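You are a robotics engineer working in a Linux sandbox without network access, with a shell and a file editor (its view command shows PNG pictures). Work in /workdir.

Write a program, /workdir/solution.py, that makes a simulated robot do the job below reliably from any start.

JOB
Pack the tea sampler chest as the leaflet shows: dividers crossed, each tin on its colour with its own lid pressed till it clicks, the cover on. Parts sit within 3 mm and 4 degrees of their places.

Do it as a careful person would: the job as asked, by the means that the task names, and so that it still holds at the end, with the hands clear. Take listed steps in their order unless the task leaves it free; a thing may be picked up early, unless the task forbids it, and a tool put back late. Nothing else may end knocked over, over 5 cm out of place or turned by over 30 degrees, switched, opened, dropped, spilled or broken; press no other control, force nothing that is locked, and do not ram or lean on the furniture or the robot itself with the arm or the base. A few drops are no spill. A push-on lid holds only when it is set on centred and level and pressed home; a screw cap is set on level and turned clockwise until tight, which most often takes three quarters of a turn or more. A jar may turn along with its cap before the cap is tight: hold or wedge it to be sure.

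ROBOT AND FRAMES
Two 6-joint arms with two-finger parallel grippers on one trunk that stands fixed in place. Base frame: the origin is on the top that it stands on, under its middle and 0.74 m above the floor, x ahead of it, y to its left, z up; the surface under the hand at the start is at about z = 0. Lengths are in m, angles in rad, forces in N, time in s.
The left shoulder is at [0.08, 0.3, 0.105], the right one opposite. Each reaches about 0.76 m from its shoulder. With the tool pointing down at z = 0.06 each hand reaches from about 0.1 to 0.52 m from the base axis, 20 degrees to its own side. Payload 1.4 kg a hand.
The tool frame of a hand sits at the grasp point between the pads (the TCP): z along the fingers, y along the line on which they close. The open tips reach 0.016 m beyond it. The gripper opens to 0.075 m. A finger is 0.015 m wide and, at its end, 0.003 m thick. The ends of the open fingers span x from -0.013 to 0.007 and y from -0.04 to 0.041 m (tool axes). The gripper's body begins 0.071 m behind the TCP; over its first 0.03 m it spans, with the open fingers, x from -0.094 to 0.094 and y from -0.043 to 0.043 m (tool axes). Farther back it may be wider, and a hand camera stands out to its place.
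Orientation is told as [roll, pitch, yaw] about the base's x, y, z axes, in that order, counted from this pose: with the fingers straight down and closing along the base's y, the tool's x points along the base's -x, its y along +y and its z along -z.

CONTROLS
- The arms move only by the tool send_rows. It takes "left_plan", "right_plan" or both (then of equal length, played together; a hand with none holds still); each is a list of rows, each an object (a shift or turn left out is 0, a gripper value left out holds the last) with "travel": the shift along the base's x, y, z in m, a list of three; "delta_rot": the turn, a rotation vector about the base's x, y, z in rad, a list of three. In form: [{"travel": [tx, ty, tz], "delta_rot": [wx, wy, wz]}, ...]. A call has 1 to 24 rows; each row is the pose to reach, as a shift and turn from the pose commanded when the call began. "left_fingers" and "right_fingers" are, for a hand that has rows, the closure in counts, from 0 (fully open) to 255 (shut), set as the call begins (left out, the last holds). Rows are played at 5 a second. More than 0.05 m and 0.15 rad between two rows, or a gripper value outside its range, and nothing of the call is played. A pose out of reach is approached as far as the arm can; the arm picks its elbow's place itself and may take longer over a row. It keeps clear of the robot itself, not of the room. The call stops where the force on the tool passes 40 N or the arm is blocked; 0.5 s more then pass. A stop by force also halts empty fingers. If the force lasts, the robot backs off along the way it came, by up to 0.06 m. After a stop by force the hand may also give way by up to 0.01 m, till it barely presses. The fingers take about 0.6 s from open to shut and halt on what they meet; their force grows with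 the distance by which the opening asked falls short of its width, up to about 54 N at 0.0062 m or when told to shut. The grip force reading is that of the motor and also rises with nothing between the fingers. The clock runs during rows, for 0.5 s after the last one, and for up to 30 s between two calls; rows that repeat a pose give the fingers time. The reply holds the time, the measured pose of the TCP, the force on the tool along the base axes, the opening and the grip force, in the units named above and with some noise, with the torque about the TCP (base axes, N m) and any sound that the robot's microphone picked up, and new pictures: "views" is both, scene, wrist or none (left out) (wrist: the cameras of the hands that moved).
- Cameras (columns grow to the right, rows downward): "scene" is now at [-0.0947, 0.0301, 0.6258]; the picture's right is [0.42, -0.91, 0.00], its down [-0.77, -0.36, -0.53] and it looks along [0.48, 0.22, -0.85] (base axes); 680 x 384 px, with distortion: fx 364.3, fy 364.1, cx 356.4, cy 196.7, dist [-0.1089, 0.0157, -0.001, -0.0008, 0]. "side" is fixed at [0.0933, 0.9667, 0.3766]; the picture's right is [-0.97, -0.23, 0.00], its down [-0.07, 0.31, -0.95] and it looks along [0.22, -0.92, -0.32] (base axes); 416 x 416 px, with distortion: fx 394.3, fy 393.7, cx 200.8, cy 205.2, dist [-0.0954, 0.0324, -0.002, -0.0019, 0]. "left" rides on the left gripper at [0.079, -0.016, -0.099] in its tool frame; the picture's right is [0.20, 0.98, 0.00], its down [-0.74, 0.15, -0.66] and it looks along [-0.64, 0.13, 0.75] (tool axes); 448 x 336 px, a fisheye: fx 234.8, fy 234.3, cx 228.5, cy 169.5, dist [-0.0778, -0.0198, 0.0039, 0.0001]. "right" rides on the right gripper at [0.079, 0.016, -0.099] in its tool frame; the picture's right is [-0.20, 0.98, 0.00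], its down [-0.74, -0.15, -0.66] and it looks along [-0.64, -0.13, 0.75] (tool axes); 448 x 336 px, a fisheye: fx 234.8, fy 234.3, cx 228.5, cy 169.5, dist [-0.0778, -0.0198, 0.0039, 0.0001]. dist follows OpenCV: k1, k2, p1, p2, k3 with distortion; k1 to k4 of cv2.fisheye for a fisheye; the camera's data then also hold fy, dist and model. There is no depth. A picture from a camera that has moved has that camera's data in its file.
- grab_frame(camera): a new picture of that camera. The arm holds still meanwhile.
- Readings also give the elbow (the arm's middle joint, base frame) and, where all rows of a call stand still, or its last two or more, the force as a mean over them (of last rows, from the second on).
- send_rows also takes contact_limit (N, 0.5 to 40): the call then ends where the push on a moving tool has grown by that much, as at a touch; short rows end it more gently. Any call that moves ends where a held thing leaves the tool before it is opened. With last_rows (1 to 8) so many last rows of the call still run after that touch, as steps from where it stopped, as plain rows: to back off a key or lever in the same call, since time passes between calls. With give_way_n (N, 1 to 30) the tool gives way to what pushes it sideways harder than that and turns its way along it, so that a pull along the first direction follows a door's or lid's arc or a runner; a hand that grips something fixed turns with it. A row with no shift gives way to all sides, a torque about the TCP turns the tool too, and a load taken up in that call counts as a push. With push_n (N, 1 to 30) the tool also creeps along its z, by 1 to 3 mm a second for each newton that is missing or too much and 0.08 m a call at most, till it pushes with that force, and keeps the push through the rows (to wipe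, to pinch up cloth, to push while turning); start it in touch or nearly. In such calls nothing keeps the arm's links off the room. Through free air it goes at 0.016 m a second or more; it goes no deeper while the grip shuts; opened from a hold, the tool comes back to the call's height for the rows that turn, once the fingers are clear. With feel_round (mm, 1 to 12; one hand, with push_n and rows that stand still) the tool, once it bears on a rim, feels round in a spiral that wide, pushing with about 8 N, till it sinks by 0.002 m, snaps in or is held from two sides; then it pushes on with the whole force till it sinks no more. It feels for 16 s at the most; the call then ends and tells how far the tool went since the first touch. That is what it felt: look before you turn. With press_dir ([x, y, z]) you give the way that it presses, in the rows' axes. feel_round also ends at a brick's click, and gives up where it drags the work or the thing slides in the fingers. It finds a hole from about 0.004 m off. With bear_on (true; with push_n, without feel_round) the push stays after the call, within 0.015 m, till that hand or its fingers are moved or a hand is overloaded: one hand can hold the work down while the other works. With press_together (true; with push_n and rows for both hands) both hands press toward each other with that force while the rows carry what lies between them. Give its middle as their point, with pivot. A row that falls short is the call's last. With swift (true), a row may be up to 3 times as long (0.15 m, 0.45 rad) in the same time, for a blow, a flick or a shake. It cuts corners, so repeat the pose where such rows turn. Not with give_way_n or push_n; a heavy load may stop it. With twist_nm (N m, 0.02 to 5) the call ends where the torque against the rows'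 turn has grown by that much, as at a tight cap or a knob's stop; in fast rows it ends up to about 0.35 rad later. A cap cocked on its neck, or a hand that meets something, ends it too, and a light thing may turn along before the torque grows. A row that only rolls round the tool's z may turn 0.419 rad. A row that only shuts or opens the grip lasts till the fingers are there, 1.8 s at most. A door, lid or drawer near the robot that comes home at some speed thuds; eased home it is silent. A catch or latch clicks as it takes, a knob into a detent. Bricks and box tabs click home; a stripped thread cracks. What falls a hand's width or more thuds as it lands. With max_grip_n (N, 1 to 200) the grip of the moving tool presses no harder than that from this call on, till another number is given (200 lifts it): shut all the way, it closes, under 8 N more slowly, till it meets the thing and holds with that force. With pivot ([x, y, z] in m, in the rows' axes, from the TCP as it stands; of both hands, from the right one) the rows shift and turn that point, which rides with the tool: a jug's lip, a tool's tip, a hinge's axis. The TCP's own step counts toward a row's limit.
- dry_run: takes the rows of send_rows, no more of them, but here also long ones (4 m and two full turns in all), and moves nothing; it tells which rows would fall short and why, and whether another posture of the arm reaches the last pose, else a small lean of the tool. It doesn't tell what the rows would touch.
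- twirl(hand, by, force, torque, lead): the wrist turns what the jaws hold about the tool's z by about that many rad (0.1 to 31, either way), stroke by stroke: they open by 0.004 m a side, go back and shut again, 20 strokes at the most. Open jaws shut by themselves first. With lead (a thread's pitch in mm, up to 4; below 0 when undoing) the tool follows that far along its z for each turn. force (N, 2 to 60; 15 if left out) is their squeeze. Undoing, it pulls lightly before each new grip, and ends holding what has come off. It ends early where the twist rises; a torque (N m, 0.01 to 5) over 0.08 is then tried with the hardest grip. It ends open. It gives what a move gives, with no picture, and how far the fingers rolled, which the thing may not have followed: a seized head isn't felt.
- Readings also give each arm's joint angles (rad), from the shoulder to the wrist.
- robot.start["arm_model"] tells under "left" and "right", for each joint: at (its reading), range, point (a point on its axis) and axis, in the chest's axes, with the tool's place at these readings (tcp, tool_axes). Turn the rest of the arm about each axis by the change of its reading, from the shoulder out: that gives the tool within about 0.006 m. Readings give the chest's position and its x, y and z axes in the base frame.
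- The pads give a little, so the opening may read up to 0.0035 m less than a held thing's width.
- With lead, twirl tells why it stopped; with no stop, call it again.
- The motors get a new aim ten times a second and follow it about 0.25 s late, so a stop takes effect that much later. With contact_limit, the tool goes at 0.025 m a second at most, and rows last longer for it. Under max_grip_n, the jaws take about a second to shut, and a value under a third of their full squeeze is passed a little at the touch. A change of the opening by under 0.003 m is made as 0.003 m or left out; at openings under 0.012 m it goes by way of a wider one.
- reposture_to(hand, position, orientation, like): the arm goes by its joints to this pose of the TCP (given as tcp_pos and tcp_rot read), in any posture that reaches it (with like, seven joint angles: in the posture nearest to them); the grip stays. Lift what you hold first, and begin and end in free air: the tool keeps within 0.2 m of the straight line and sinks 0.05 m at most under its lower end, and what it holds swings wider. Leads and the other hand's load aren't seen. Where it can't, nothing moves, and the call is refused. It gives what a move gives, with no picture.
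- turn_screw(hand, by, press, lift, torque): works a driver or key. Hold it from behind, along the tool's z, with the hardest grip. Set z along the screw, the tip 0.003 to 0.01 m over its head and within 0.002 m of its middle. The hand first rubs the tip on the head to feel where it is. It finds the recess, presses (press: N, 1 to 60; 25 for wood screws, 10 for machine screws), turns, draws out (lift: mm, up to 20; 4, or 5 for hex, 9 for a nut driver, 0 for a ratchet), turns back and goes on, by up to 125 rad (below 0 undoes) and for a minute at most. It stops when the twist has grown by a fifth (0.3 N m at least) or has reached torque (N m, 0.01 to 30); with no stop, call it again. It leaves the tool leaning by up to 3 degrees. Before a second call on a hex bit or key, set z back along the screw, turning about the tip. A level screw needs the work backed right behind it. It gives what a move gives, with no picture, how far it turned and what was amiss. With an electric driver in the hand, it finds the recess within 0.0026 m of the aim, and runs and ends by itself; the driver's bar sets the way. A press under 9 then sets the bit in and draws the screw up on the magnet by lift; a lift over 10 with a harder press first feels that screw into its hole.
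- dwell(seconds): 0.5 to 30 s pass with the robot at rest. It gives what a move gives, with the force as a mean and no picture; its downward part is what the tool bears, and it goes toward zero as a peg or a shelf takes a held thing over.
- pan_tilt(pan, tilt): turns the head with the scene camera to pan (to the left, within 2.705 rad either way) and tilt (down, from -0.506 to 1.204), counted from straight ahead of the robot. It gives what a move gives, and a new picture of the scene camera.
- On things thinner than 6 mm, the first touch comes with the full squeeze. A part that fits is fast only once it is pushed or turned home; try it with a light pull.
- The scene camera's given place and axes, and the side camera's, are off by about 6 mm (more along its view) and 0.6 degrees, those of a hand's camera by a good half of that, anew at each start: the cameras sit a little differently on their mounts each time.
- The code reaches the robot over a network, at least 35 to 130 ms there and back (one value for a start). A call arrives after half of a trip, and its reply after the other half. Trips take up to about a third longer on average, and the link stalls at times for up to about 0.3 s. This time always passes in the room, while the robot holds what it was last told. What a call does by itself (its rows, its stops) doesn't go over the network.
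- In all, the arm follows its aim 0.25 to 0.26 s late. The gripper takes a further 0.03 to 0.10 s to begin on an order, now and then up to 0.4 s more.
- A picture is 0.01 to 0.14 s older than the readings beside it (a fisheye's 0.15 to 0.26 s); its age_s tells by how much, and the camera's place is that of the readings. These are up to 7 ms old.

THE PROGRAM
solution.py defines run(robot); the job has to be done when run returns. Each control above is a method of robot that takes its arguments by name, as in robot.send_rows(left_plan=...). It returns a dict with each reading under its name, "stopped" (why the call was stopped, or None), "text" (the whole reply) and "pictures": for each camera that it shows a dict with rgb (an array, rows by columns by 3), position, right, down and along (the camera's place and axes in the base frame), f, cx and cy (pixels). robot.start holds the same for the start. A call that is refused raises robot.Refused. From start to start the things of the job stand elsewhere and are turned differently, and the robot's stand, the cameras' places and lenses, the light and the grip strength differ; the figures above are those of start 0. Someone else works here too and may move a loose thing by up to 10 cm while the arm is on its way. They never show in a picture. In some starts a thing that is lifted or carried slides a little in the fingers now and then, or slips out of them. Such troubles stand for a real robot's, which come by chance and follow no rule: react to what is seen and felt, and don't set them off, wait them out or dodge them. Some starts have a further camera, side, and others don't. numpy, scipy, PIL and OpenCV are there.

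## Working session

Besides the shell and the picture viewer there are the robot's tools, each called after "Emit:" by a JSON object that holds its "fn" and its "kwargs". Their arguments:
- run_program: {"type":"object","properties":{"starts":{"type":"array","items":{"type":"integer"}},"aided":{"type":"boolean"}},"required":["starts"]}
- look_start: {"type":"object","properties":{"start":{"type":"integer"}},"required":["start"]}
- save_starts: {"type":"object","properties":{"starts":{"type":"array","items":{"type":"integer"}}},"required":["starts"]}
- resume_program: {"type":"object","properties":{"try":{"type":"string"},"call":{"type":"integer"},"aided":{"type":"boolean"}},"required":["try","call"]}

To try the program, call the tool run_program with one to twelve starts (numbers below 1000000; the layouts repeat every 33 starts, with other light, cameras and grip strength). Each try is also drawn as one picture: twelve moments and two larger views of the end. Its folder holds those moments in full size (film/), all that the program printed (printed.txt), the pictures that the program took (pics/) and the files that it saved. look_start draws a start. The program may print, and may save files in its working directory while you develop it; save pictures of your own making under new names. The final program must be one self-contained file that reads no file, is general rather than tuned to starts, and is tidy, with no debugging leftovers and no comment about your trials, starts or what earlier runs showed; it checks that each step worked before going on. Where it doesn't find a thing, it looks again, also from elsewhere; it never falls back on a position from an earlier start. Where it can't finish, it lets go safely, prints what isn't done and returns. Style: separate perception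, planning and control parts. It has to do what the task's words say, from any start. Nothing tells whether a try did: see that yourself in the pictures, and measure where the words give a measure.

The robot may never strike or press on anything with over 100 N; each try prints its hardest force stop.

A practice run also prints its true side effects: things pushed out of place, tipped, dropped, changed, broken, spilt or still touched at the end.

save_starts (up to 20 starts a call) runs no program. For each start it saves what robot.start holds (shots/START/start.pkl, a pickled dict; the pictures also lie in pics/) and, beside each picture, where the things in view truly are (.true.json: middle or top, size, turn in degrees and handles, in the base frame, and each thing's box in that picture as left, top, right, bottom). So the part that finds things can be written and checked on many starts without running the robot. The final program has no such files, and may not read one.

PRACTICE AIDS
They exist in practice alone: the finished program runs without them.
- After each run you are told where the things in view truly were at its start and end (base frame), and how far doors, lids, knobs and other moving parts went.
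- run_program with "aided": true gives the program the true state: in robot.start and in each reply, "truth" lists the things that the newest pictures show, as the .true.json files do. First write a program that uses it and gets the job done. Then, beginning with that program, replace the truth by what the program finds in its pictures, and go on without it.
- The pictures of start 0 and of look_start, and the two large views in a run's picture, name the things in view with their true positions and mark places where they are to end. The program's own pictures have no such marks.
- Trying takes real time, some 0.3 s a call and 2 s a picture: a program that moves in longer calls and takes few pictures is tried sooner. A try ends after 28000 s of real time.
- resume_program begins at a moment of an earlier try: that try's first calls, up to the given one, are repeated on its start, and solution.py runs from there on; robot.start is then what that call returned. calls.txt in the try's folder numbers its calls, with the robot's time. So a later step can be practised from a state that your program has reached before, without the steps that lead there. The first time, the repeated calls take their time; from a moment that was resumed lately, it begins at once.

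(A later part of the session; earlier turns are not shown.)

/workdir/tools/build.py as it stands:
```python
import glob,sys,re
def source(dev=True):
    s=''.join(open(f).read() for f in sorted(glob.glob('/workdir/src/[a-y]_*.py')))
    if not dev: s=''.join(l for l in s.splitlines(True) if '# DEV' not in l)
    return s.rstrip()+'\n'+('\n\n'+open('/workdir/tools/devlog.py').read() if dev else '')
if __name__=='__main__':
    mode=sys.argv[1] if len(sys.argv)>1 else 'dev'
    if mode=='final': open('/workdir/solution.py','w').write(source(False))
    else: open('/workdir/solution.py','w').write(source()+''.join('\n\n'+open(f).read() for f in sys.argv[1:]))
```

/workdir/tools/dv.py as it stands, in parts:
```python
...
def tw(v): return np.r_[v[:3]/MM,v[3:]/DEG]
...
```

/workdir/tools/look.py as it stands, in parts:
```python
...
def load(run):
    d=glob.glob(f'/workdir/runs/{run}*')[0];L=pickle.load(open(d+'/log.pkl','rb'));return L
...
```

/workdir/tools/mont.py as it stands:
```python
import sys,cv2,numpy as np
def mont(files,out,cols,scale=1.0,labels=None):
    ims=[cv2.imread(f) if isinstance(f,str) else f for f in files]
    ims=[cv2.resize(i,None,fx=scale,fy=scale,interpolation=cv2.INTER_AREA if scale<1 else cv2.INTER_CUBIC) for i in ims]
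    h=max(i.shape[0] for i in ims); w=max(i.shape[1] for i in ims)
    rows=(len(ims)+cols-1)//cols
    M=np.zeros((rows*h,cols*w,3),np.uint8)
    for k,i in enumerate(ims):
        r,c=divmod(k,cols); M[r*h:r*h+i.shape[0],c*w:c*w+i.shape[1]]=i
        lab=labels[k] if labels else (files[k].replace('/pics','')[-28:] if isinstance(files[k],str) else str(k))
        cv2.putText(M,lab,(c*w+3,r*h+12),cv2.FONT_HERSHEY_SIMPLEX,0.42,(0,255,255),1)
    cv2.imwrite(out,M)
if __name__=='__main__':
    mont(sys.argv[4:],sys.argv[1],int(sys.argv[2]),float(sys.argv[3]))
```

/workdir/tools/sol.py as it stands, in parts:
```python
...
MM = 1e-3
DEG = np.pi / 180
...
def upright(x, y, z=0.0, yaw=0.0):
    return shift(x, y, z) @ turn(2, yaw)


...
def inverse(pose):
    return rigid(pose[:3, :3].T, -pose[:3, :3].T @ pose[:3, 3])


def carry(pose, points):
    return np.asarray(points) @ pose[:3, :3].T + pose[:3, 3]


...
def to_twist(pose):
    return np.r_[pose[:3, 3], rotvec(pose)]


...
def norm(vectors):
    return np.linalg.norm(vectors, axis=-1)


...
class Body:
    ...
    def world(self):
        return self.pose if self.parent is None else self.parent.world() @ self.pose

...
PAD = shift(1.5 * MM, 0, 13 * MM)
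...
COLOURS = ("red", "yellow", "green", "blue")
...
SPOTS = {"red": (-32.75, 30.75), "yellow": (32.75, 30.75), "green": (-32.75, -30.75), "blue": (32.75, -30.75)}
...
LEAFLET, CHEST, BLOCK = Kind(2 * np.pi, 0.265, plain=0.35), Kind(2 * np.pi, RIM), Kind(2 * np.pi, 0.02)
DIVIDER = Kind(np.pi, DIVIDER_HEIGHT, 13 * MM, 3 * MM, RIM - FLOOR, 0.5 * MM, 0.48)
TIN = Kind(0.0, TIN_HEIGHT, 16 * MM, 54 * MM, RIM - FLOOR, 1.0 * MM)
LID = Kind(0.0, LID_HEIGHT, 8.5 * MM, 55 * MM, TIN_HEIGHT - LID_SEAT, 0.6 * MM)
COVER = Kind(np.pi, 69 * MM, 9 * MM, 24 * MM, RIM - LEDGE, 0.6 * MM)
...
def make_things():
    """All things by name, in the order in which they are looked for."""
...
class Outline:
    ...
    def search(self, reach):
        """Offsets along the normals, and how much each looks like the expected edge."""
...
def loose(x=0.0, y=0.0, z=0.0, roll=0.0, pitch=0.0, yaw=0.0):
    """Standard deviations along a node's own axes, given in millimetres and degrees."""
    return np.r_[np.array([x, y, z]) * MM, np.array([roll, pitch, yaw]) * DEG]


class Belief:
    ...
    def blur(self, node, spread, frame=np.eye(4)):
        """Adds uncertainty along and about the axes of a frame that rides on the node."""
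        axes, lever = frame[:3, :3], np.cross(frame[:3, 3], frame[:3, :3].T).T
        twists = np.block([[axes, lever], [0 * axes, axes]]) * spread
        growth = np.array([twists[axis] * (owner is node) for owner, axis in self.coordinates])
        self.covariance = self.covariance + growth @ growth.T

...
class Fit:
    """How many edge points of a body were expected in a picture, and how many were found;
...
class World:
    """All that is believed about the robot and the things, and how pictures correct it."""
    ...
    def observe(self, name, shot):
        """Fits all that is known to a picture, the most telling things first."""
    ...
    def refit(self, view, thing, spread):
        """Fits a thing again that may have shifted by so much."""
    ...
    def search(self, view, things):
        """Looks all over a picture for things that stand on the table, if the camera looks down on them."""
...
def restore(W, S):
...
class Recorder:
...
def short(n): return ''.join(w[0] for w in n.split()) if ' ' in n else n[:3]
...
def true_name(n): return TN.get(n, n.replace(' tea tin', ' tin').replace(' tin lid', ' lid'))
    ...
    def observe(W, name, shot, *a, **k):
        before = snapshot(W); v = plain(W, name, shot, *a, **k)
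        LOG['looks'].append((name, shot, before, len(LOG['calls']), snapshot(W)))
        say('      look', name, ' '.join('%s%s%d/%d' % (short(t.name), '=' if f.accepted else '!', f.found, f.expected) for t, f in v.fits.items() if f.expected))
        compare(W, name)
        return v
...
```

View /workdir/tmp/m.png

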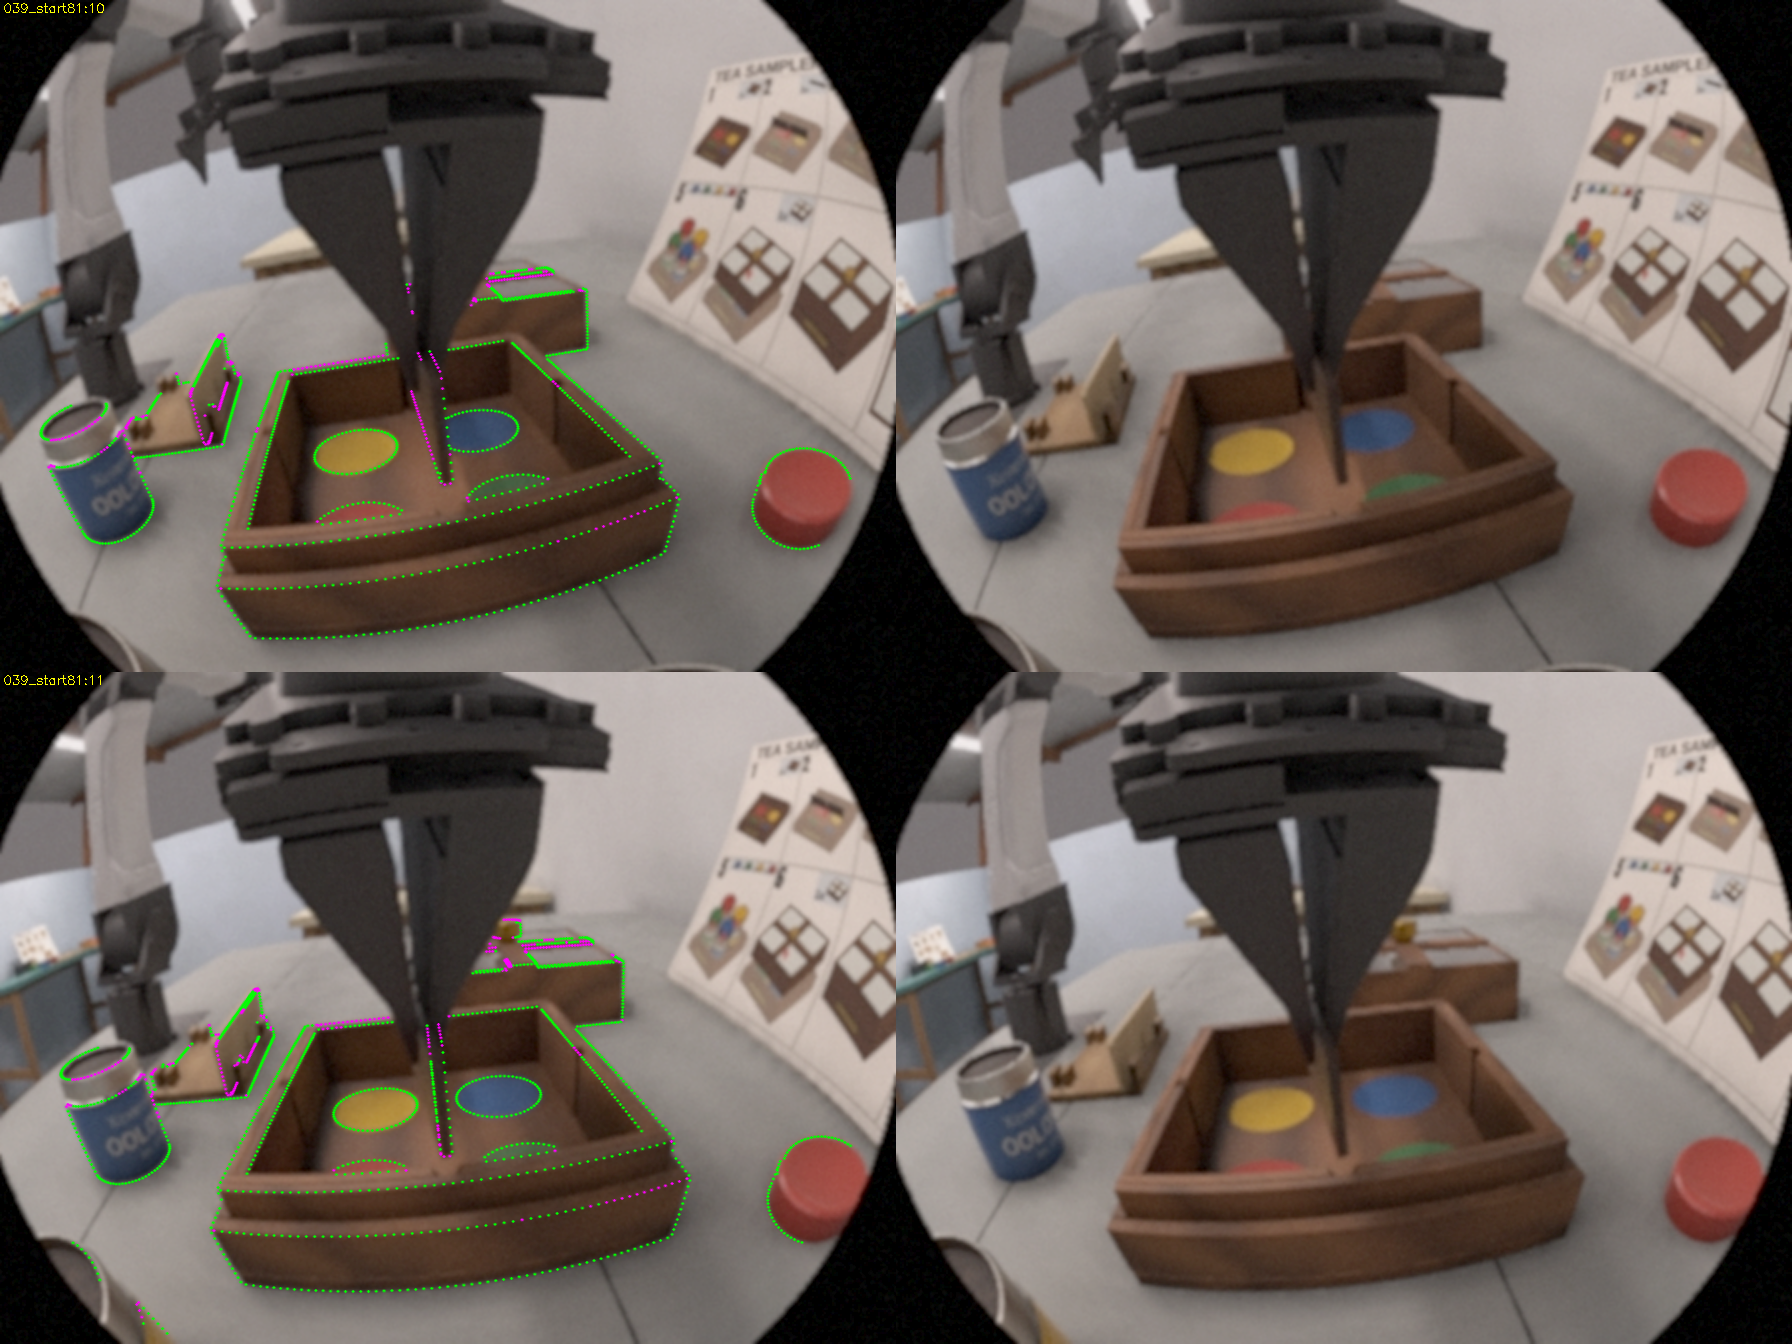

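```bash
cd /workdir; cat tools/devlog.py; cat tools/look.py; grep -v ' home \| look \|truth\|lower\|push' runs/039_start84/notes.txt | cut -c1-170 | head -90
```

```text
import pickle, time, traceback
np.set_printoptions(precision=1, suppress=True, linewidth=170)
LOG = {'looks': [], 'calls': [], 'lines': []}
def say(*a):
    s = ' '.join(str(x) for x in a); LOG['lines'].append('[%d/%d] ' % (len(LOG['calls']), len(LOG['looks'])) + s)
def nodes_of(W):
    N = dict(W.things); N['hc'] = W.head_camera; N['head'] = W.head_camera.parent
    for h, l in W.limbs.items():
        for i in range(6): N[f'{h}z{i}'] = l.zeros[i]; N[f'{h}l{i}'] = l.links[i]
        N[h + 'foot'] = l.foot; N[h + 'tool'] = l.tool; N[h + 'seat'] = l.camera.parent; N[h + 'f0'], N[h + 'f1'] = l.fingers
    return N
def snapshot(W):
    N = nodes_of(W); name = {id(v): k for k, v in N.items()}
    return dict(nodes={k: (v.pose.copy(), name.get(id(v.parent)), {a: b for a, b in vars(v).items() if isinstance(b, (bool, int))}) for k, v in N.items()},
                co=[(name[id(n)], int(a)) for n, a in W.belief.coordinates], cov=W.belief.covariance.copy(),
                limbs={h: (l.read, l.slack, l.width, l.command) for h, l in W.limbs.items()})
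def restore(W, S):
    N = nodes_of(W)
    for k, (p, par, flags) in S['nodes'].items():
        N[k].pose = p; N[k].parent = N[par] if par else None; vars(N[k]).update(flags)
    for t in W.things.values():
        if t.clicked and t.parent is not None: p = t.pose; W.click(t); t.pose = p
    W.belief.coordinates = [(N[n], a) for n, a in S['co']]; W.belief.covariance = S['cov']
    for h, l in W.limbs.items(): l.read, l.slack, l.width, l.command = (S["limbs"][h] + (S["limbs"][h][0],))[:4]
    return W
class Recorder:
    def __init__(s, robot): s.robot = robot; s.start = robot.start; s.Refused = robot.Refused; LOG['start'] = robot.start
    def __getattr__(s, name):
        def call(**kw):
            r = getattr(s.robot, name)(**kw); LOG['calls'].append((name, kw, r))
            extra = [l for l in r['text'].split('\n') if l and not l.startswith(('left_', 'right_', 'chest ', 'head pan', 't:', 'truth', 'stops so far')) and 'joints allow' not in l]
            if extra and name != 'dry_run': say('      TEXT', ' | '.join(extra)[:400])
            return r
        return call
def short(n): return ''.join(w[0] for w in n.split()) if ' ' in n else n[:3]
TN = {'sampler chest': 'chest', 'chest cover': 'cover', 'divider block': 'block'}
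def true_name(n): return TN.get(n, n.replace(' tea tin', ' tin').replace(' tin lid', ' lid'))
def compare(W, name):
    r = LOG['calls'][-1][2] if LOG['calls'] else LOG['start']
    T = {true_name(t['name']): t for t in r.get('truth', [])} if isinstance(r.get('truth'), list) else {true_name(t['name']): t for t in (r.get('truth') or {}).get('things', [])}
    if not T or name == 'scene' and len(r['pictures']) > 1: return
    LOG.setdefault('T', {}).update(T)
    def err(n):
        t = W.things[n]; mid = {DIVIDER: .0165, TIN: .029, LID: .0075, COVER: .0345, CHEST: .021, BLOCK: .01}[t.kind]
        return (carry(t.world(), [0, 0, mid]) - LOG['T'][n]['centre']) / MM
    if 'chest' not in LOG['T'] or not W.things['chest'].known: return
    out = []
    for n in T:
        t = W.things.get(n)
        if t is None or not t.known or t.kind is LEAFLET: continue
        e = err(n) - err('chest') * (n != 'chest')
        if t.parent in [l.tool for l in W.limbs.values()] or norm(e) > 9 or T[n].get('tilt', 0) > 2:
            out.append('%s %s yaw %.0f tilt %.0f/%s' % (short(n), e, wrap(yaw_of(t.world()) - T[n]['yaw'] * DEG, t.kind.period) / DEG if t.kind.period else 0, lean_of(t.world()) / DEG, T[n].get('tilt')))
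    if out: say('      truth', ' | '.join(out))
def hook():
    plain = World.observe
    def observe(W, name, shot, *a, **k):
        before = snapshot(W); v = plain(W, name, shot, *a, **k)
        LOG['looks'].append((name, shot, before, len(LOG['calls']), snapshot(W)))
        say('      look', name, ' '.join('%s%s%d/%d' % (short(t.name), '=' if f.accepted else '!', f.found, f.expected) for t, f in v.fits.items() if f.expected))
        compare(W, name)
        return v
    World.observe = observe
    return plain
_run = run
def run(robot):
    plain = hook(); t0 = time.process_time()
    try: _run(Recorder(robot))
    except Exception: say(traceback.format_exc()); print(traceback.format_exc()[-600:])
    World.observe = plain; verdict(robot)
    open('notes.txt', 'w').write('\n'.join(LOG['lines']) + '\n'); pickle.dump(LOG, open('log.pkl', 'wb'))
    print('calls', len(LOG['calls']), 'looks', len(LOG['looks']), 'cpu %.0f' % (time.process_time() - t0), 't', LOG['calls'][-1][2].get('t'))
def verdict(robot):
    r = robot.grab_frame(camera='scene'); tr = r.get('truth'); tr = tr if isinstance(tr, list) else (tr or {}).get('things', [])
    T = {true_name(t['name']): t for t in tr}
    if 'chest' not in T: return
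    C = upright(*T['chest']['centre'][:2], 0, T['chest']['yaw'] * DEG); out = []
    for c in COLOURS:
        t = T.get(c + ' lid') or T.get(c + ' tin')
        if t: out.append('%s %.1f' % (c[0], norm(carry(inverse(C), t['centre'])[:2] / MM - SPOTS[c])))
    print('tins off', *out)
import sys; sys.path[:0]=['/workdir/tools','/workdir/tmp']
from dv import *
def load(run):
    d=glob.glob(f'/workdir/runs/{run}*')[0];L=pickle.load(open(d+'/log.pkl','rb'));return L
def redo(L,k):
    name,shot,before,call,after=L['looks'][k-1];W=restore(World(L['start']),before);return W,W.observe(name,shot)
if __name__=='__main__':
    L=load(sys.argv[1]);ims=[];S=float(os.environ.get('S',1.5));box=eval(os.environ.get('BOX','None'))
    for k in map(int,sys.argv[2:]):
        W,v=redo(L,k);ims.append(draw(v.picture,[] if os.environ.get('RAW') else list(v.fits.values()),S,box if v.picture.fisheye else eval(os.environ.get('SBOX','(140,0,588,336)'))))
        print(k,' '.join('%s%s%d/%d'%(short(t.name),'=' if f.accepted else '!',f.found,f.expected) for t,f in v.fits.items() if f.expected))
    mont(ims,'/workdir/tmp/m.png',int(os.environ.get('C',3)),labels=sys.argv[2:])
[5/2]   survey []
[5/2] dark divider left 10 3.4 seat [-28.   0.  21.] 0 0
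[13/6]   grip miss [-1.  -0.2 -0.1  0.6 -0.   0. ]
[27/11]   aim [ 0.1 -0.4 36.6] [ 0.2 -0.3 36.3 -0.1  0.1 -0.4]
[29/11]   down [ 0.5 -0.7 -0.9 -0.2 -0.  -0.3]
[33/12]   left [0. 0. 0. 0. 0. 0.] False
[33/12] pale divider left 10 2.3 seat [28. -0. 21.] 1 0
[43/16]   grip miss [ 0.5 -0.2  0.1  0.1  0.2 -0.2]
[54/21]   aim [ 0.1 -0.4 37.3] [-0.4 -0.7 35.6  0.5  0.3 -0. ]
[57/22]   aim [ 0.1 -0.5 36.3] [-0.7  0.3 34.2  0.3  0.2  0.3]
[59/22]   down [-0.6  0.1  1.1 -0.1 -0.3  0.3]
[63/23]   left [ 0.  0.  0.  0.  0. -0.] False
[63/23] red tin left 10 2.0 seat [ 0. -0. 42.] 0 0
[73/27]   grip miss [0.7 0.9 0.4 0.2 0.1 0.1]
[84/32]   aim [-0.5 -0.1 37.8] [-0.8  0.  37.8 -0.1  0.1 -0.1]
[88/33]   set [-0.6 -0.1  0.5] [-0.7 -0.1  0.3 -0.1  0.  -0.1]
[88/33]   down [-0.7 -0.1  0.3 -0.1  0.  -0.1]
[92/34]   left [-1.7  0.1  0.   0.   0.   0. ] False
[92/34] yellow tin left 10 3.8 seat [-0.  0. 42.] 0 0
[100/38]   grip miss [ 0.3  0.2 -0.5 -0.4 -0.2 -0.1]
[111/43]   aim [-0.1 -0.3 37.2] [ 0.  -0.3 37.3  0.   0.3 -0.3]
[122/44]   set [ 0.2 -0.4 -0.5] [ 0.3 -0.2 -0.1 -0.3  0.  -0.3]
[122/44]   down [ 0.3 -0.2 -0.1 -0.3  0.  -0.3]
[126/45]   left [ 0.2  0.3  0.   0.   0.  -0. ] False
[126/45] green tin left 20 2.3 seat [ 0.  0. 42.] 0 0
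[135/49]   grip miss [ 0.6 -0.5  1.8  0.  -0.2  0.1]
[146/54]   aim [-0.8 -0.1 35.5] [-0.8  0.1 35.3  0.3  0.2 -0.1]
[151/55]   set [ 0.6  0.6 -0. ] [ 1.   0.7 -0.1  0.2  0.1 -0.1]
[153/56]   set [0.3 0.5 0.1] [ 0.4  0.9  0.   0.3  0.1 -0.2]
[153/56]   down [ 0.4  0.9  0.   0.3  0.1 -0.2]
[157/57]   left [ 0.1  1.1  0.   0.   0.  -0. ] False
[157/57] blue tin right 20 3.6 seat [ 0.  0. 42.] 0 0
[167/61]   grip miss [-0.7  0.6 -1.2 -0.2 -0.1  0. ]
[178/66]   aim [ 0.3  0.1 38.4] [ 0.4  0.1 38.5 -0.1  0.   0.2]
[188/67]   set [-0.3 -1.  -0.5] [-0.1 -1.  -0.2 -0.1  0.   0.2]
[196/68]   set [ 0.2 -0.3 -0.1] [ 0.3 -0.3 -0.2  0.  -0.   0.2]
[196/68]   down [ 0.3 -0.3 -0.2  0.  -0.   0.2]
[200/69]   left [-0.1 -0.2  0.   0.   0.  -0. ] False
[200/69] red lid right 0 1.6 spot [0.  0.  6.5] 0 0
[208/73]   grip miss [-0.9 -0.7 -0.1 -0.1 -0.5 -0.3]
[219/78]   set [0.8 1.2 1. ] [ 0.4  0.4  0.1 -0.1  0.1 -0.1]
[219/78]   down [ 0.4  0.4  0.1 -0.1  0.1 -0.1]
[223/79]   left [0.5 0.4 0.  0.  0.  0. ] False
[223/79] red lid left 10 0.9 seat [-0.  -0.   6.5] 0 0
[235/83]   grip miss [ 0.  -0.4  0.9 -0.1  0.1 -0.1]
[246/88]   aim [-0.1 -0.  13.3] [-0.6  0.2 13.  -0.1  0.1  0. ]
[248/88]   down [-0.4  0.1  0.2 -0.1 -0.   0. ]
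[252/89]   left [-0.  -0.   1.2 -0.1  0.1 -0. ] False
[262/90]       TEXT heard: snap
[265/91]   pressed True [-2.1  0.1  0. ] [-0.  -0.  47.7]
[265/91] yellow lid right 20 1.0 seat [0.  0.  6.5] 0 0
[275/95]   grip miss [-0.5 -0.3 -0.1  0.1 -0.1  0. ]
[289/100]   aim [-0.3  0.1 12.4] [ 0.3  0.1 12.6  0.   0.2  0.3]
[291/100]   down [0.6 0.5 1.6 0.  0.2 0.2]
[295/101]   left [-0.  -0.   1.1 -0.2  0.3  0. ] False
[308/102]       TEXT heard: snap
[311/103]   pressed True [-0.2  0.   0. ] [-0.  -0.  47.7]
[311/103] green lid left 30 1.9 seat [0.  0.  6.5] 0 0
[322/107]   grip miss [ 0.2 -0.  -0.6  0.2 -0.   0.1]
[336/112]   aim [-0.2  0.4 13.9] [-0.8  0.4 13.8 -0.1  0.2 -0.2]
[338/112]   down [ 0.1 -0.2  0.7 -0.4 -0.2 -0.2]
[342/113]   left [ 0.  -0.   1.3  0.1  0.1  0. ] False
[352/114]       TEXT heard: snap
[355/115]   pressed True [0.  0.9 0. ] [-0.  -0.  47.7]
[355/115] blue lid left 20 1.1 seat [0.  0.  6.5] 0 0
[363/119]   grip miss [ 0.8 -0.5  0.3  0.  -0.2  0.1]
[374/124]   aim [ 0.1 -0.1 12.7] [-0.  -0.1 12.7  0.3  0.4 -0.1]
[376/124]   down [ 0.5 -0.7  0.3  0.1  0.2 -0.1]
[380/125]   left [ 0.  -0.   1.   0.1  0.  -0. ] False
[390/126]       TEXT heard: snap
[393/127]   pressed True [-0.6  0.1  0. ] [-0.  -0.  47.7]
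[393/127] red tin left 5 6.7 seat [ 0.  0. 42.] 0 0
[401/131]   grip miss [ 0.7  0.3 -0.5  0.  -0.   0.3]
[412/136]   aim [-0.6  0.6 36.8] [-0.6  0.6 36.9 -0.   0.2 -0.1]
[416/137]   set [0.5 0.1 0.7] [ 1.2 -0.3  1.  -0.2 -0.1 -0.2]
[418/138]   set [0.2 0.2 0.8] [ 0.4  0.   0.8 -0.2  0.1 -0.2]
[418/138]   down [ 0.4  0.   0.8 -0.2  0.1 -0.2]
[422/139]   left [1.  0.8 0.  0.  0.  0. ] False
[422/139] cover left 20 0.3 seat [-0.  0. 60.] 0 0
[430/143]   grip miss [-0.8  0.8 -1.2  0.5 -0.1  0.2]
[445/151]   aim [ 0.2 -0.  15.5] [ 0.2  0.  15.2  0.4 -0.  -0.2]
[447/151]   down [ 0.7 -0.5 -0.2  0.4 -0.  -0.2]
[451/153]   left [ 1.  -0.5  0.   0.   0.  -0.2] False
```

```bash
cd /workdir; cat tools/dv.py | head -40; cat > tmp/t1.py <<'EOF'
import sys; sys.path[:0]=['/workdir/tools']
from look import *
import re
np.set_printoptions(precision=1,suppress=True,linewidth=200)
rows=[]
for d in sorted(sum((glob.glob('/workdir/runs/'+g) for g in sys.argv[1:]),[])):
    try: L=pickle.load(open(d+'/log.pkl','rb'))
    except Exception: continue
    # truth by call
    T={};TT=[]
    for name,kw,r in L['calls']:
        tr=r.get('truth'); tr=tr if isinstance(tr,list) else (tr or {}).get('things',[])
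        T={**T,**{true_name(t['name']):t for t in tr}};TT.append(T)
    if 'chest' not in T: continue
    W=World(L['start'])
    for c in COLOURS:
        seq=[];last=None
        for name,shot,before,call,after in L['looks']:
            if name=='scene' or call==0: continue
            t=TT[call-1]
            if c+' tin' not in t or 'chest' not in t: continue
            pose,par,fl=after['nodes'][c+' tin']
            if par!='chest': last=None; continue
            C=upright(*t['chest']['centre'][:2],0,t['chest']['yaw']*DEG)
            lp,lpar,lfl=after['nodes'][c+' lid']
            stage=0 if lpar!=c+' tin' else 2 if lfl['clicked'] else 1
            tr=carry(inverse(C),t[c+' tin' if stage==0 else c+' lid']['centre'])[:2]/MM-SPOTS[c]
            es=pose[:2,3]/MM-SPOTS[c]
            if stage!=last: seq.append((stage,tr,es)); last=stage
        if not seq: continue
        seq.append((3,tr,es))
        rows.append((d.split('/')[-1],c,seq))
pickle.dump(rows,open('/workdir/tmp/tins.pkl','wb'))
for d,c,seq in rows:
    if norm(seq[-1][1])>1.8 or len(seq)>4: print(d,c,' '.join('%d T%s E%s'%s for s in seq))
ok=[s for d,c,s in rows if [x[0] for x in s]==[0,1,2,3]]
A=np.array([[x[1] for x in s] for s in ok]);E=np.array([[x[2] for x in s] for s in ok])
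np.set_printoptions(precision=2)
print(len(ok));print('true rms',np.sqrt((A**2).mean(0)).T,'\nest rms',np.sqrt((E**2).mean(0)).T,'\nerr rms',np.sqrt(((A-E)**2).mean(0)).T,'\nmoves',np.sqrt((np.diff(A,axis=1)**2).mean(0)).T)
for c in COLOURS:
    a=np.array([s[-1][1] for d,cc,s in rows if cc==c]);e=np.array([s[-1][2] for d,cc,s in rows if cc==c]);print(c,a.mean(0),(a-e).mean(0),a.std(0))
EOF
python3 tmp/t1.py '035*' '039*' '037*'
```

```text
import sys,os,pickle,json,glob,time
sys.path.insert(0,'/workdir/tools')
import build,types
sol=types.ModuleType('sol');sys.modules['sol']=sol;_src=build.source();open('/workdir/tools/sol.py','w').write(_src);exec(compile(_src,'/workdir/tools/sol.py','exec'),sol.__dict__)
from sol import *
from mont import mont
np.set_printoptions(precision=2,suppress=True,linewidth=170)
def loadshot(f):
    c=json.load(open(f[:-4]+'.json'));c['rgb']=cv2.imread(f)[:,:,::-1].copy();return c
def readpose(r,h): return rigid(Rotation.from_euler('xyz',r[h+'_tcp_rot']).as_matrix(),r[h+'_tcp_pos'])@TOOL_DOWN
def tw(v): return np.r_[v[:3]/MM,v[3:]/DEG]
def draw(pic,fits,s=3,box=None,gamma=.7,label=None):
    if not isinstance(fits,(list,tuple)): fits=[fits]
    fits=[f.debug if hasattr(f,'debug') else f for f in fits if hasattr(f,'debug') or isinstance(f,tuple)]
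    im=pic.rgb[:,:,::-1].astype('uint8');H,W=im.shape[:2]
    if box=='auto' and fits:
        U=np.vstack([f[0].pixels for f in fits]);box=[max(0,int(U[:,0].min())-8),max(0,int(U[:,1].min())-8),min(W,int(U[:,0].max())+9),min(H,int(U[:,1].max())+9)]
    x0,y0,x1,y1=box if box and box!='auto' else (0,0,W,H)
    z=(255*(cv2.resize(im[y0:y1,x0:x1],None,fx=s,fy=s,interpolation=cv2.INTER_CUBIC)/255.)**gamma).astype('uint8')
    for o,m,miss,w in fits:
        for p,k in zip(o.pixels,m):
            cv2.circle(z,(int(((p[0]-x0+.5)*s-.5)*16),int(((p[1]-y0+.5)*s-.5)*16)),13,(0,255,0) if k else (255,0,255),-1,cv2.LINE_AA,4)
    return cv2.rotate(z,cv2.ROTATE_180) if pic.fisheye else z
def truth(s):
    T={}
    for f in glob.glob(f'/workdir/shots/{s}/pics/*.true.json'):
        for t in json.load(open(f))['things']: T[t['name']]=t
    return T
def wire(im,pic,campose,bodies,s=1,col=(0,255,255)):
    for b in bodies:
        V=inverse(campose)@b.world()
        for so in b.solids:
            if isinstance(so,Hull): P=so.wire
            else:
                e=so.edged;so.edged=True;P=so.edges(inverse(V)[:3,3])[0];so.edged=e
            P=carry(V,P);P=P[P[:,2]>.02]
            for p in pic.project(P): cv2.circle(im,(int((p[0]+.5)*s),int((p[1]+.5)*s)),0,col,-1)
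    return im
035_start66 green 0 T[ 5.7 -3. ] E[ 4.6 -1.9] 0 T[ 0.8 -1.6] E[ 0.2 -1.1] 1 T[ 0.9 -0.6] E[0.5 0.2] 2 T[ 0.8 -1.6] E[ 0.8 -0.7] 3 T[ 0.8 -1.6] E[ 1.3 -0.6]
035_start67 yellow 0 T[ 1.3 -1.5] E[ 1.7 -0.6] 1 T[ 1.3 -1.5] E[ 1.8 -0.8] 2 T[ 1.3 -1.5] E[ 1.4 -1. ] 3 T[ 1.3 -1.5] E[ 1.5 -1.3]
035_start67 green 0 T[-0.1 -1.4] E[-0.6 -1. ] 1 T[-1.1 -1.5] E[-0.6 -1.3] 2 T[-1.1 -1.5] E[-1. -1.] 3 T[-1.1 -1.5] E[-0.9 -0.8]
035_start68 green 0 T[-1.8  0.3] E[-1.  -0.4] 1 T[-1.8  0.3] E[-0.9 -0.1] 2 T[-1.8  0.3] E[-0.7 -0.3] 3 T[-1.8  0.3] E[-0.8  0. ]
035_start71 red 0 T[-0.2  1.8] E[-0.2  1.4] 1 T[-0.2  1.8] E[-0.   1.1] 2 T[-0.2  1.8] E[0.5 0.7] 3 T[-0.2  1.8] E[-0.1  1.5]
037_start152 red 0 T[ 0.5 -1.8] E[ 0.8 -1.3] 1 T[ 0.9 -0.9] E[ 1.3 -1.1] 2 T[ 0.9 -0.9] E[ 2.1 -1.6] 2 T[ 1.3 -0. ] E[0.3 0.1] 2 T[0.3 0.4] E[-0.   0.9] 3 T[0.3 0.4] E[1.  0.1]
037_start152 green 0 T[ 0.7 -1.3] E[ 0.8 -0.5] 1 T[0.2 0. ] E[ 1.2 -0.5] 2 T[ 0.7 -1.3] E[ 1.5 -1. ] 2 T[-0.8  0.4] E[0.  0.6] 3 T[-0.8  0.4] E[-0.   1.4]
037_start53 green 0 T[ 1.1 -1.1] E[ 0.6 -0.8] 1 T[ 0.1 -0.7] E[ 0.9 -0.6] 2 T[ 1.1 -1.1] E[ 1.4 -1.1] 2 T[ 1.1 -1.1] E[1.5 0.3] 3 T[ 1.1 -1.1] E[ 2.3 -0.9]
039_start185 red 0 T[ 2.8 -0.3] E[ 2.  -0.2] 0 T[ 1.5 -0.7] E[0.8 0.1] 1 T[ 0.6 -0.3] E[0.8 0.4] 2 T[ 0.6 -0.3] E[ 1.4 -0.5] 3 T[1.  0.6] E[ 1.9 -1.1]
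039_start185 green 0 T[ 0.1 -1.5] E[ 0.3 -1.1] 1 T[-0.8 -1. ] E[ 0.9 -1. ] 2 T[ 0.1 -1.5] E[ 0.9 -1. ] 2 T[ 0.1 -1.5] E[ 0.5 -0.4] 3 T[ 0.1 -1.5] E[0.3 0.1]
039_start84 red 0 T[ 0.3 -1. ] E[ 0.2 -1.7] 1 T[ 0.3 -1. ] E[ 0.1 -2.1] 2 T[ 0.3 -1. ] E[ 0.2 -2.1] 2 T[-2.1  1.7] E[-0.9  0.9] 3 T[-2.1  1.7] E[-2.1  1.3]
039_start85 yellow 0 T[0.8 1.7] E[0.4 1.2] 1 T[0.5 0.7] E[0.  0.8] 2 T[0.8 1.7] E[-0.1  1.4] 3 T[0.8 1.7] E[0.  1.2]
039_start88 blue 0 T[-1.   1.7] E[-1.4  1.2] 1 T[-1.   1.7] E[-1.8  1.3] 2 T[-2.   1.5] E[-2.   1.4] 3 T[-2.   1.5] E[-1.6  1.5]
039_start89 blue 0 T[1.8 0.3] E[1.  0.1] 1 T[1.8 0.3] E[0.9 0.4] 2 T[1.8 0.3] E[1.2 0.8] 3 T[1.8 0.3] E[0.9 0.5]
97
true rms [[0.72 0.8  0.77 0.77]
 [0.81 0.82 0.81 0.8 ]] 
est rms [[0.66 0.72 0.84 0.81]
 [0.7  0.83 0.96 0.78]] 
err rms [[0.48 0.65 0.7  0.68]
 [0.48 0.6  0.65 0.57]] 
moves [[0.47 0.41 0.2 ]
 [0.46 0.5  0.17]]
red [0.19 0.19] [-0.24  0.38] [0.72 0.83]
yellow [ 0.06 -0.11] [0.07 0.19] [0.79 0.74]
green [-0.04 -0.08] [-0.44 -0.14] [0.79 0.92]
blue [ 0.15 -0.12] [-0.14 -0.07] [0.84 0.8 ]
```

```bash
cd /workdir; cat > tmp/t2.py <<'EOF'
import sys; sys.path[:0]=['/workdir/tools']
from look import *
import re
np.set_printoptions(precision=1,suppress=True,linewidth=200)
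tot=0
for d in sorted(sum((glob.glob('/workdir/runs/'+g) for g in sys.argv[1:]),[])):
    try: L=pickle.load(open(d+'/log.pkl','rb'))
    except Exception: continue
    T={};TT=[]
    for name,kw,r in L['calls']:
        tr=r.get('truth'); tr=tr if isinstance(tr,list) else (tr or {}).get('things',[])
        T={**T,**{true_name(t['name']):t for t in tr}};TT.append(T)
    lines={}
    for l in L['lines']:
        m=re.match(r'\[(\d+)/(\d+)\] +look (.*)',l)
        if m: lines[int(m.group(2))]=m.group(3)
    W0=World(L['start']);n81=0
    for k,(name,shot,before,call,after) in enumerate(L['looks'],1):
        if name=='scene': continue
        held=[n for n in W0.things if before['nodes'][n][1]==name+'tool']
        if not held: continue
        n=held[0];tot+=1
        if re.search(r' %s='%short(n),lines[k]): continue
        n81+=1
        if n81>12: continue
        out=[]
        for var in range(3):
            W=restore(W0,before);v=W.observe(name,shot);t=W.things[n]
            if var==1: W.refit(v,t,loose(6,6,6,4,8,4))
            if var==2:
                flat=t.kind is DIVIDER
                W.belief.blur(t,loose(6,0,6,4*(not flat),8,4*(not flat)),inverse(t.pose)@PAD);W.refit(v,t,loose())
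            def err(n):
                t = W.things[n]; mid = {DIVIDER: .0165, TIN: .029, LID: .0075, COVER: .0345, CHEST: .021, BLOCK: .01}[t.kind]
                return (carry(t.world(), [0, 0, mid]) - TT[call-1][n]['centre']) / MM
            f=v.fits.get(t,Fit())
            out.append('%s%d/%d %s'%('=' if f.accepted else '!',f.found,f.expected,err(n)-err('chest')))
        print(d.split('/')[-1],k,short(n),' | '.join(out))
print(tot)
EOF
time python3 tmp/t2.py '035*' '039*' '037*'
```

```text
035_start66 17 pd !5/15 [ 1.4  0.4 -0. ] | !8/23 [ 1.4  0.4 -0. ] | !6/16 [ 1.4  0.4 -0. ]
035_start72 18 pd !7/18 [-1.8  1.1 -0.7] | !7/17 [-1.8  1.1 -0.7] | !7/18 [-1.8  1.1 -0.7]
035_start73 18 pd !3/15 [4.  2.3 0.5] | !7/27 [4.  2.3 0.5] | !4/16 [4.  2.3 0.5]
035_start76 21 pd !7/17 [ 1.6 -0.3 -1. ] | !6/15 [ 1.6 -0.3 -1. ] | !7/17 [ 1.6 -0.3 -1. ]
035_start78 17 pd !6/16 [ 2.2  0.4 -0.2] | !4/14 [ 2.2  0.4 -0.2] | !6/16 [ 2.2  0.4 -0.2]
037_start119 16 dd !7/20 [-0.8 -0.6 -0.3] | !17/51 [-0.8 -0.6 -0.3] | !11/30 [-0.8 -0.6 -0.3]
037_start119 20 dd !8/21 [-1.5  0.6 -4.7] | !7/14 [-1.5  0.6 -4.7] | !8/28 [-1.5  0.6 -4.7]
037_start119 21 dd !9/16 [-1.3 -0.8 -5.2] | !8/15 [-1.3 -0.8 -5.2] | !16/32 [-1.3 -0.8 -5.2]
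037_start119 37 pd !15/29 [ 0.1 -1.1 -0.3] | !15/30 [ 0.1 -1.1 -0.3] | !10/30 [ 0.1 -1.1 -0.3]
037_start152 175 dd !11/23 [-1.4  0.1 -2.8] | !10/23 [-1.4  0.1 -2.8] | !10/22 [-1.4  0.1 -2.8]
037_start152 188 dd !8/17 [-0.6 -1.6 -1.5] | !8/17 [-0.6 -1.6 -1.5] | !5/16 [-0.6 -1.6 -1.5]
037_start152 270 rt !3/8 [ 0.8 -1.4  1.3] | !0/0 [ 0.8 -1.4  1.3] | !0/0 [ 0.8 -1.4  1.3]
037_start152 271 rt !4/8 [ 0.7 -1.2  0.4] | !0/0 [ 0.7 -1.2  0.4] | !0/0 [ 0.7 -1.2  0.4]
037_start152 321 gt !5/11 [-1.1  0.1 -0.9] | !6/12 [-1.1  0.1 -0.9] | !6/12 [-1.1  0.1 -0.9]
037_start152 322 gt !5/11 [-1.4  0.4 -0.8] | !6/12 [-1.4  0.4 -0.8] | !6/12 [-1.4  0.4 -0.8]
037_start152 358 rt !0/0 [ 1.2 -0.3 -0.9] | !0/0 [ 1.2 -0.3 -0.9] | !0/0 [ 1.2 -0.3 -0.9]
037_start152 359 rt !0/0 [ 1.5  0.1 -1.1] | !0/0 [ 1.5  0.1 -1.1] | !0/0 [ 1.5  0.1 -1.1]
037_start53 78 gt !45/79 [ 1.  -0.8 -0.1] | !47/79 [ 1.  -0.8 -0.1] | =47/77 [ 0.6 -0.1  0.2]
037_start53 146 gt !32/56 [ 0.6 -0.8 -0.8] | =42/60 [ 3.8 -0.9 -5.4] | =41/60 [ 4.8 -0.9 -6.4]
037_start53 162 gt !13/25 [-0.5 -0.5  0.3] | =15/24 [ 1.1 -1.9  0.5] | !14/26 [-0.5 -0.5  0.3]
037_start53 165 gt !14/24 [ 2.  -1.9 -0.3] | =14/23 [ 1.9 -1.7  0.1] | !14/24 [ 2.  -1.9 -0.3]
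039_start185 63 dd !7/19 [-0.3  0.4 -2.8] | =12/21 [ 0.5 -0.1 -0.9] | !9/20 [-0.3  0.4 -2.8]
039_start185 150 rl !35/84 [-1.  -1.5  0.1] | !58/100 [-1.  -1.5  0.1] | !55/100 [-1.  -1.5  0.1]
039_start79 17 pd !6/16 [ 0.  -0.3 -0.4] | !6/16 [ 0.  -0.3 -0.4] | !6/16 [ 0.  -0.3 -0.4]
039_start80 17 pd !6/18 [ 1.7 -0.4 -0.3] | !7/16 [ 1.7 -0.4 -0.3] | !7/18 [ 1.7 -0.4 -0.3]
039_start81 10 dd !7/17 [ 0.4 -0.2 -1.2] | =15/21 [ 8.2  0.2 -1.8] | !7/17 [ 0.4 -0.2 -1.2]
039_start81 18 dd !5/11 [ 8.9  2.2 -3.9] | !5/11 [ 8.9  2.2 -3.9] | !5/11 [ 8.9  2.2 -3.9]
039_start81 19 dd !5/10 [ 9.   2.2 -3.2] | !5/10 [ 9.   2.2 -3.2] | !5/10 [ 9.   2.2 -3.2]
039_start81 31 dd !5/10 [ 8.3  3.9 -4.8] | !10/18 [ 8.3  3.9 -4.8] | !5/10 [ 8.3  3.9 -4.8]
039_start81 49 dd !5/11 [ 8.4  5.6 -5.5] | !5/11 [ 8.4  5.6 -5.5] | !5/11 [ 8.4  5.6 -5.5]
039_start81 55 dd !5/10 [ 8.5  5.7 -6.1] | !6/10 [ 8.5  5.7 -6.1] | !5/10 [ 8.5  5.7 -6.1]
039_start81 58 dd !5/11 [ 8.2  5.4 -6.7] | !6/11 [ 8.2  5.4 -6.7] | !5/11 [ 8.2  5.4 -6.7]
039_start81 67 dd !9/19 [ 7.6  5.1 -7.3] | !14/46 [ 7.6  5.1 -7.3] | !9/19 [ 7.6  5.1 -7.3]
039_start81 68 dd !8/19 [ 7.5  5.4 -7.5] | !15/44 [ 7.5  5.4 -7.5] | !8/19 [ 7.5  5.4 -7.5]
039_start81 69 dd !9/19 [ 7.4  5.1 -7.7] | !14/44 [ 7.4  5.1 -7.7] | !9/19 [ 7.4  5.1 -7.7]
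039_start81 71 dd !9/19 [ 7.7  5.8 -7.6] | !13/45 [ 7.7  5.8 -7.6] | !9/20 [ 7.7  5.8 -7.6]
039_start81 72 dd !9/19 [ 7.8  5.9 -7.8] | !12/45 [ 7.8  5.9 -7.8] | !8/19 [ 7.8  5.9 -7.8]
039_start84 17 pd !6/16 [1.  0.2 0.5] | !5/15 [1.  0.2 0.5] | !7/16 [1.  0.2 0.5]
039_start84 132 rt !26/45 [-0.9 -1.3  0.4] | !29/50 [-0.9 -1.3  0.4] | !23/43 [-0.9 -1.3  0.4]
039_start84 134 rt !24/43 [-1.3 -1.6  0. ] | !24/51 [-1.3 -1.6  0. ] | !21/45 [-1.3 -1.6  0. ]
039_start84 135 rt !18/33 [-1.  -1.1 -0.2] | !18/36 [-1.  -1.1 -0.2] | !19/36 [-1.  -1.1 -0.2]
039_start84 136 rt !15/31 [-1.3 -1.4 -0.1] | !18/34 [-1.3 -1.4 -0.1] | !17/33 [-1.3 -1.4 -0.1]
039_start84 137 rt !4/12 [-0.7 -2.1  0. ] | !6/20 [-0.7 -2.1  0. ] | !6/16 [-0.7 -2.1  0. ]
039_start84 138 rt !4/11 [-0.4 -1.8 -0.2] | !5/13 [-0.4 -1.8 -0.2] | !4/13 [-0.4 -1.8 -0.2]
039_start88 23 pd !5/15 [ 1.4 -0.3  0.5] | !6/16 [ 1.4 -0.3  0.5] | !6/16 [ 1.4 -0.3  0.5]
039_start89 17 pd !5/15 [3.  0.5 0.1] | !5/26 [3.  0.5 0.1] | !5/16 [3.  0.5 0.1]
039_start90 17 pd !3/15 [ 0.5 -1.  -0.4] | !5/23 [ 0.5 -1.  -0.4] | !3/15 [ 0.5 -1.  -0.4]
1710
real	0m50.592s
user	1m25.115s
sys	0m0.766s
```

```bash
cd /workdir; cat > tmp/t3.py <<'EOF'
import sys; sys.path[:0]=['/workdir/tools']
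from look import *
import re
np.set_printoptions(precision=1,suppress=True,linewidth=200)
tot=0
names=list(make_things())
for d in sorted(sum((glob.glob('/workdir/runs/'+g) for g in sys.argv[1:]),[])):
    try: L=pickle.load(open(d+'/log.pkl','rb'))
    except Exception: continue
    lines={};tru={}
    for l in L['lines']:
        m=re.match(r'\[(\d+)/(\d+)\] +look (.*)',l)
        if m: lines[int(m.group(2))]=m.group(3)
        m=re.match(r'\[(\d+)/(\d+)\] +truth (.*)',l)
        if m: tru[int(m.group(2))]=m.group(3)
    for k,(name,shot,before,call,after) in enumerate(L['looks'],1):
        if name=='scene': continue
        held=[n for n in names if before['nodes'][n][1]==name+'tool']
        if not held: continue
        n=held[0];tot+=1
        a,b=before['nodes'][n][0],after['nodes'][n][0]
        if k<len(L['looks']) and L['looks'][k][2]['nodes'][n][1]==name+'tool': b=L['looks'][k][2]['nodes'][n][0]
        ch=tw(to_twist(inverse(PAD)@b@inverse(a)@PAD))
        if norm(ch[:3])>2.5 or norm(ch[3:])>5: print(d.split('/')[-1],k,short(n),ch,re.search(r' %s[=!]\S+'%short(n),lines[k]+' %s=0'%short(n)).group(0),tru.get(k,'')[:50])
print(tot)
EOF
time python3 tmp/t3.py '03[0-9]*'
```

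```text
035_start66 55 gt [-2.1  1.8  3.  -0.5 -0.5  0.5]  gt=49/72 gt [ 4.1 -2.8 -1. ] yaw 0 tilt 1/1
035_start73 136 cov [ 1.1  0.   3.2  0.1  0.  -0. ]  cov=456/556 cov [-0.5 -0.6 -2.4] yaw -1 tilt 1/1
035_start76 117 bl [ 0.2  0.  -0.  -0.   5.1  0. ]  bl=83/89 bl [-0.2  0.3  0.1] yaw 0 tilt 6/6
036_start20 64 gt [-6.   1.1 11.3  0.3  4.7 -0.1]  gt!45/80 gt [ 1.7 -0.4  0.1] yaw 0 tilt 1/1
036_start20 78 gt [-1.7 -0.7  2.6 -0.1 -0.6  0.1]  gt=45/65 gt [ 2.  -2.2 -0. ] yaw 0 tilt 1/2
037_start119 25 dd [-0.2  0.   0.3 -0.1 -5.9  0. ]  dd=23/38 dd [-1.4 -0.5 -1.9] yaw 0 tilt 9/10
037_start152 47 dd [-1.9 -0.3  1.6  0.9 -0.3  0.6]  dd=15/24 dd [-2.3 -2.7  1.9] yaw -1 tilt 0/1
037_start152 345 rt [-2.6 -0.7  3.3  0.1  1.5 -0.1]  rt=53/68 rt [ 0.8  0.3 -0.5] yaw 0 tilt 2/1
037_start53 146 gt [ 2.1 -0.4  4.6 -4.6 -9.   2.6]  gt!32/56 gt [ 0.6 -0.8 -0.8] yaw 0 tilt 1/1
037_start53 156 gt [-1.   3.3  1.8 -0.5  0.7  0.4]  gt=53/73 che [14.7 -2.  -0. ] yaw 1 tilt 0/0 | gt [ 4.1 -0.
037_start53 158 gt [ 0.8 -3.1 -3.6  0.4 -2.  -0.3]  gt=56/73 che [14.5 -1.9 -0. ] yaw 0 tilt 0/0 | gt [-0.1  0.
037_start53 159 gt [-1.1  1.3  7.2  0.3  7.9 -0.2]  gt=57/68 che [14.3 -1.9 -0. ] yaw 1 tilt 0/0 | gt [ 2.8 -3.
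037_start53 160 gt [ 1.  -0.8 -4.8  0.2 -3.4 -0.3]  gt=60/72 che [14.2 -1.9 -0. ] yaw -0 tilt 0/0 | gt [ 0.8 -0
037_start86 47 dd [-0.1  0.1  0.4 -0.1 -8.8 -0. ]  dd=19/36 dd [-2.7 -1.6 -3.2] yaw 1 tilt 11/15
039_start185 19 dd [-1.  -0.4 -0.1 -0.2  5.7 -0.5]  dd=17/25 dd [-4.1 -0.5 -5.7] yaw 1 tilt 7/1
039_start81 10 dd [-0.3 -3.5  0.9  2.9 -0.1  6. ]  dd!7/17 dd [ 0.4 -0.2 -1.2] yaw 0 tilt 0/2
1856
real	0m5.086s
user	0m4.006s
sys	0m0.823s
```

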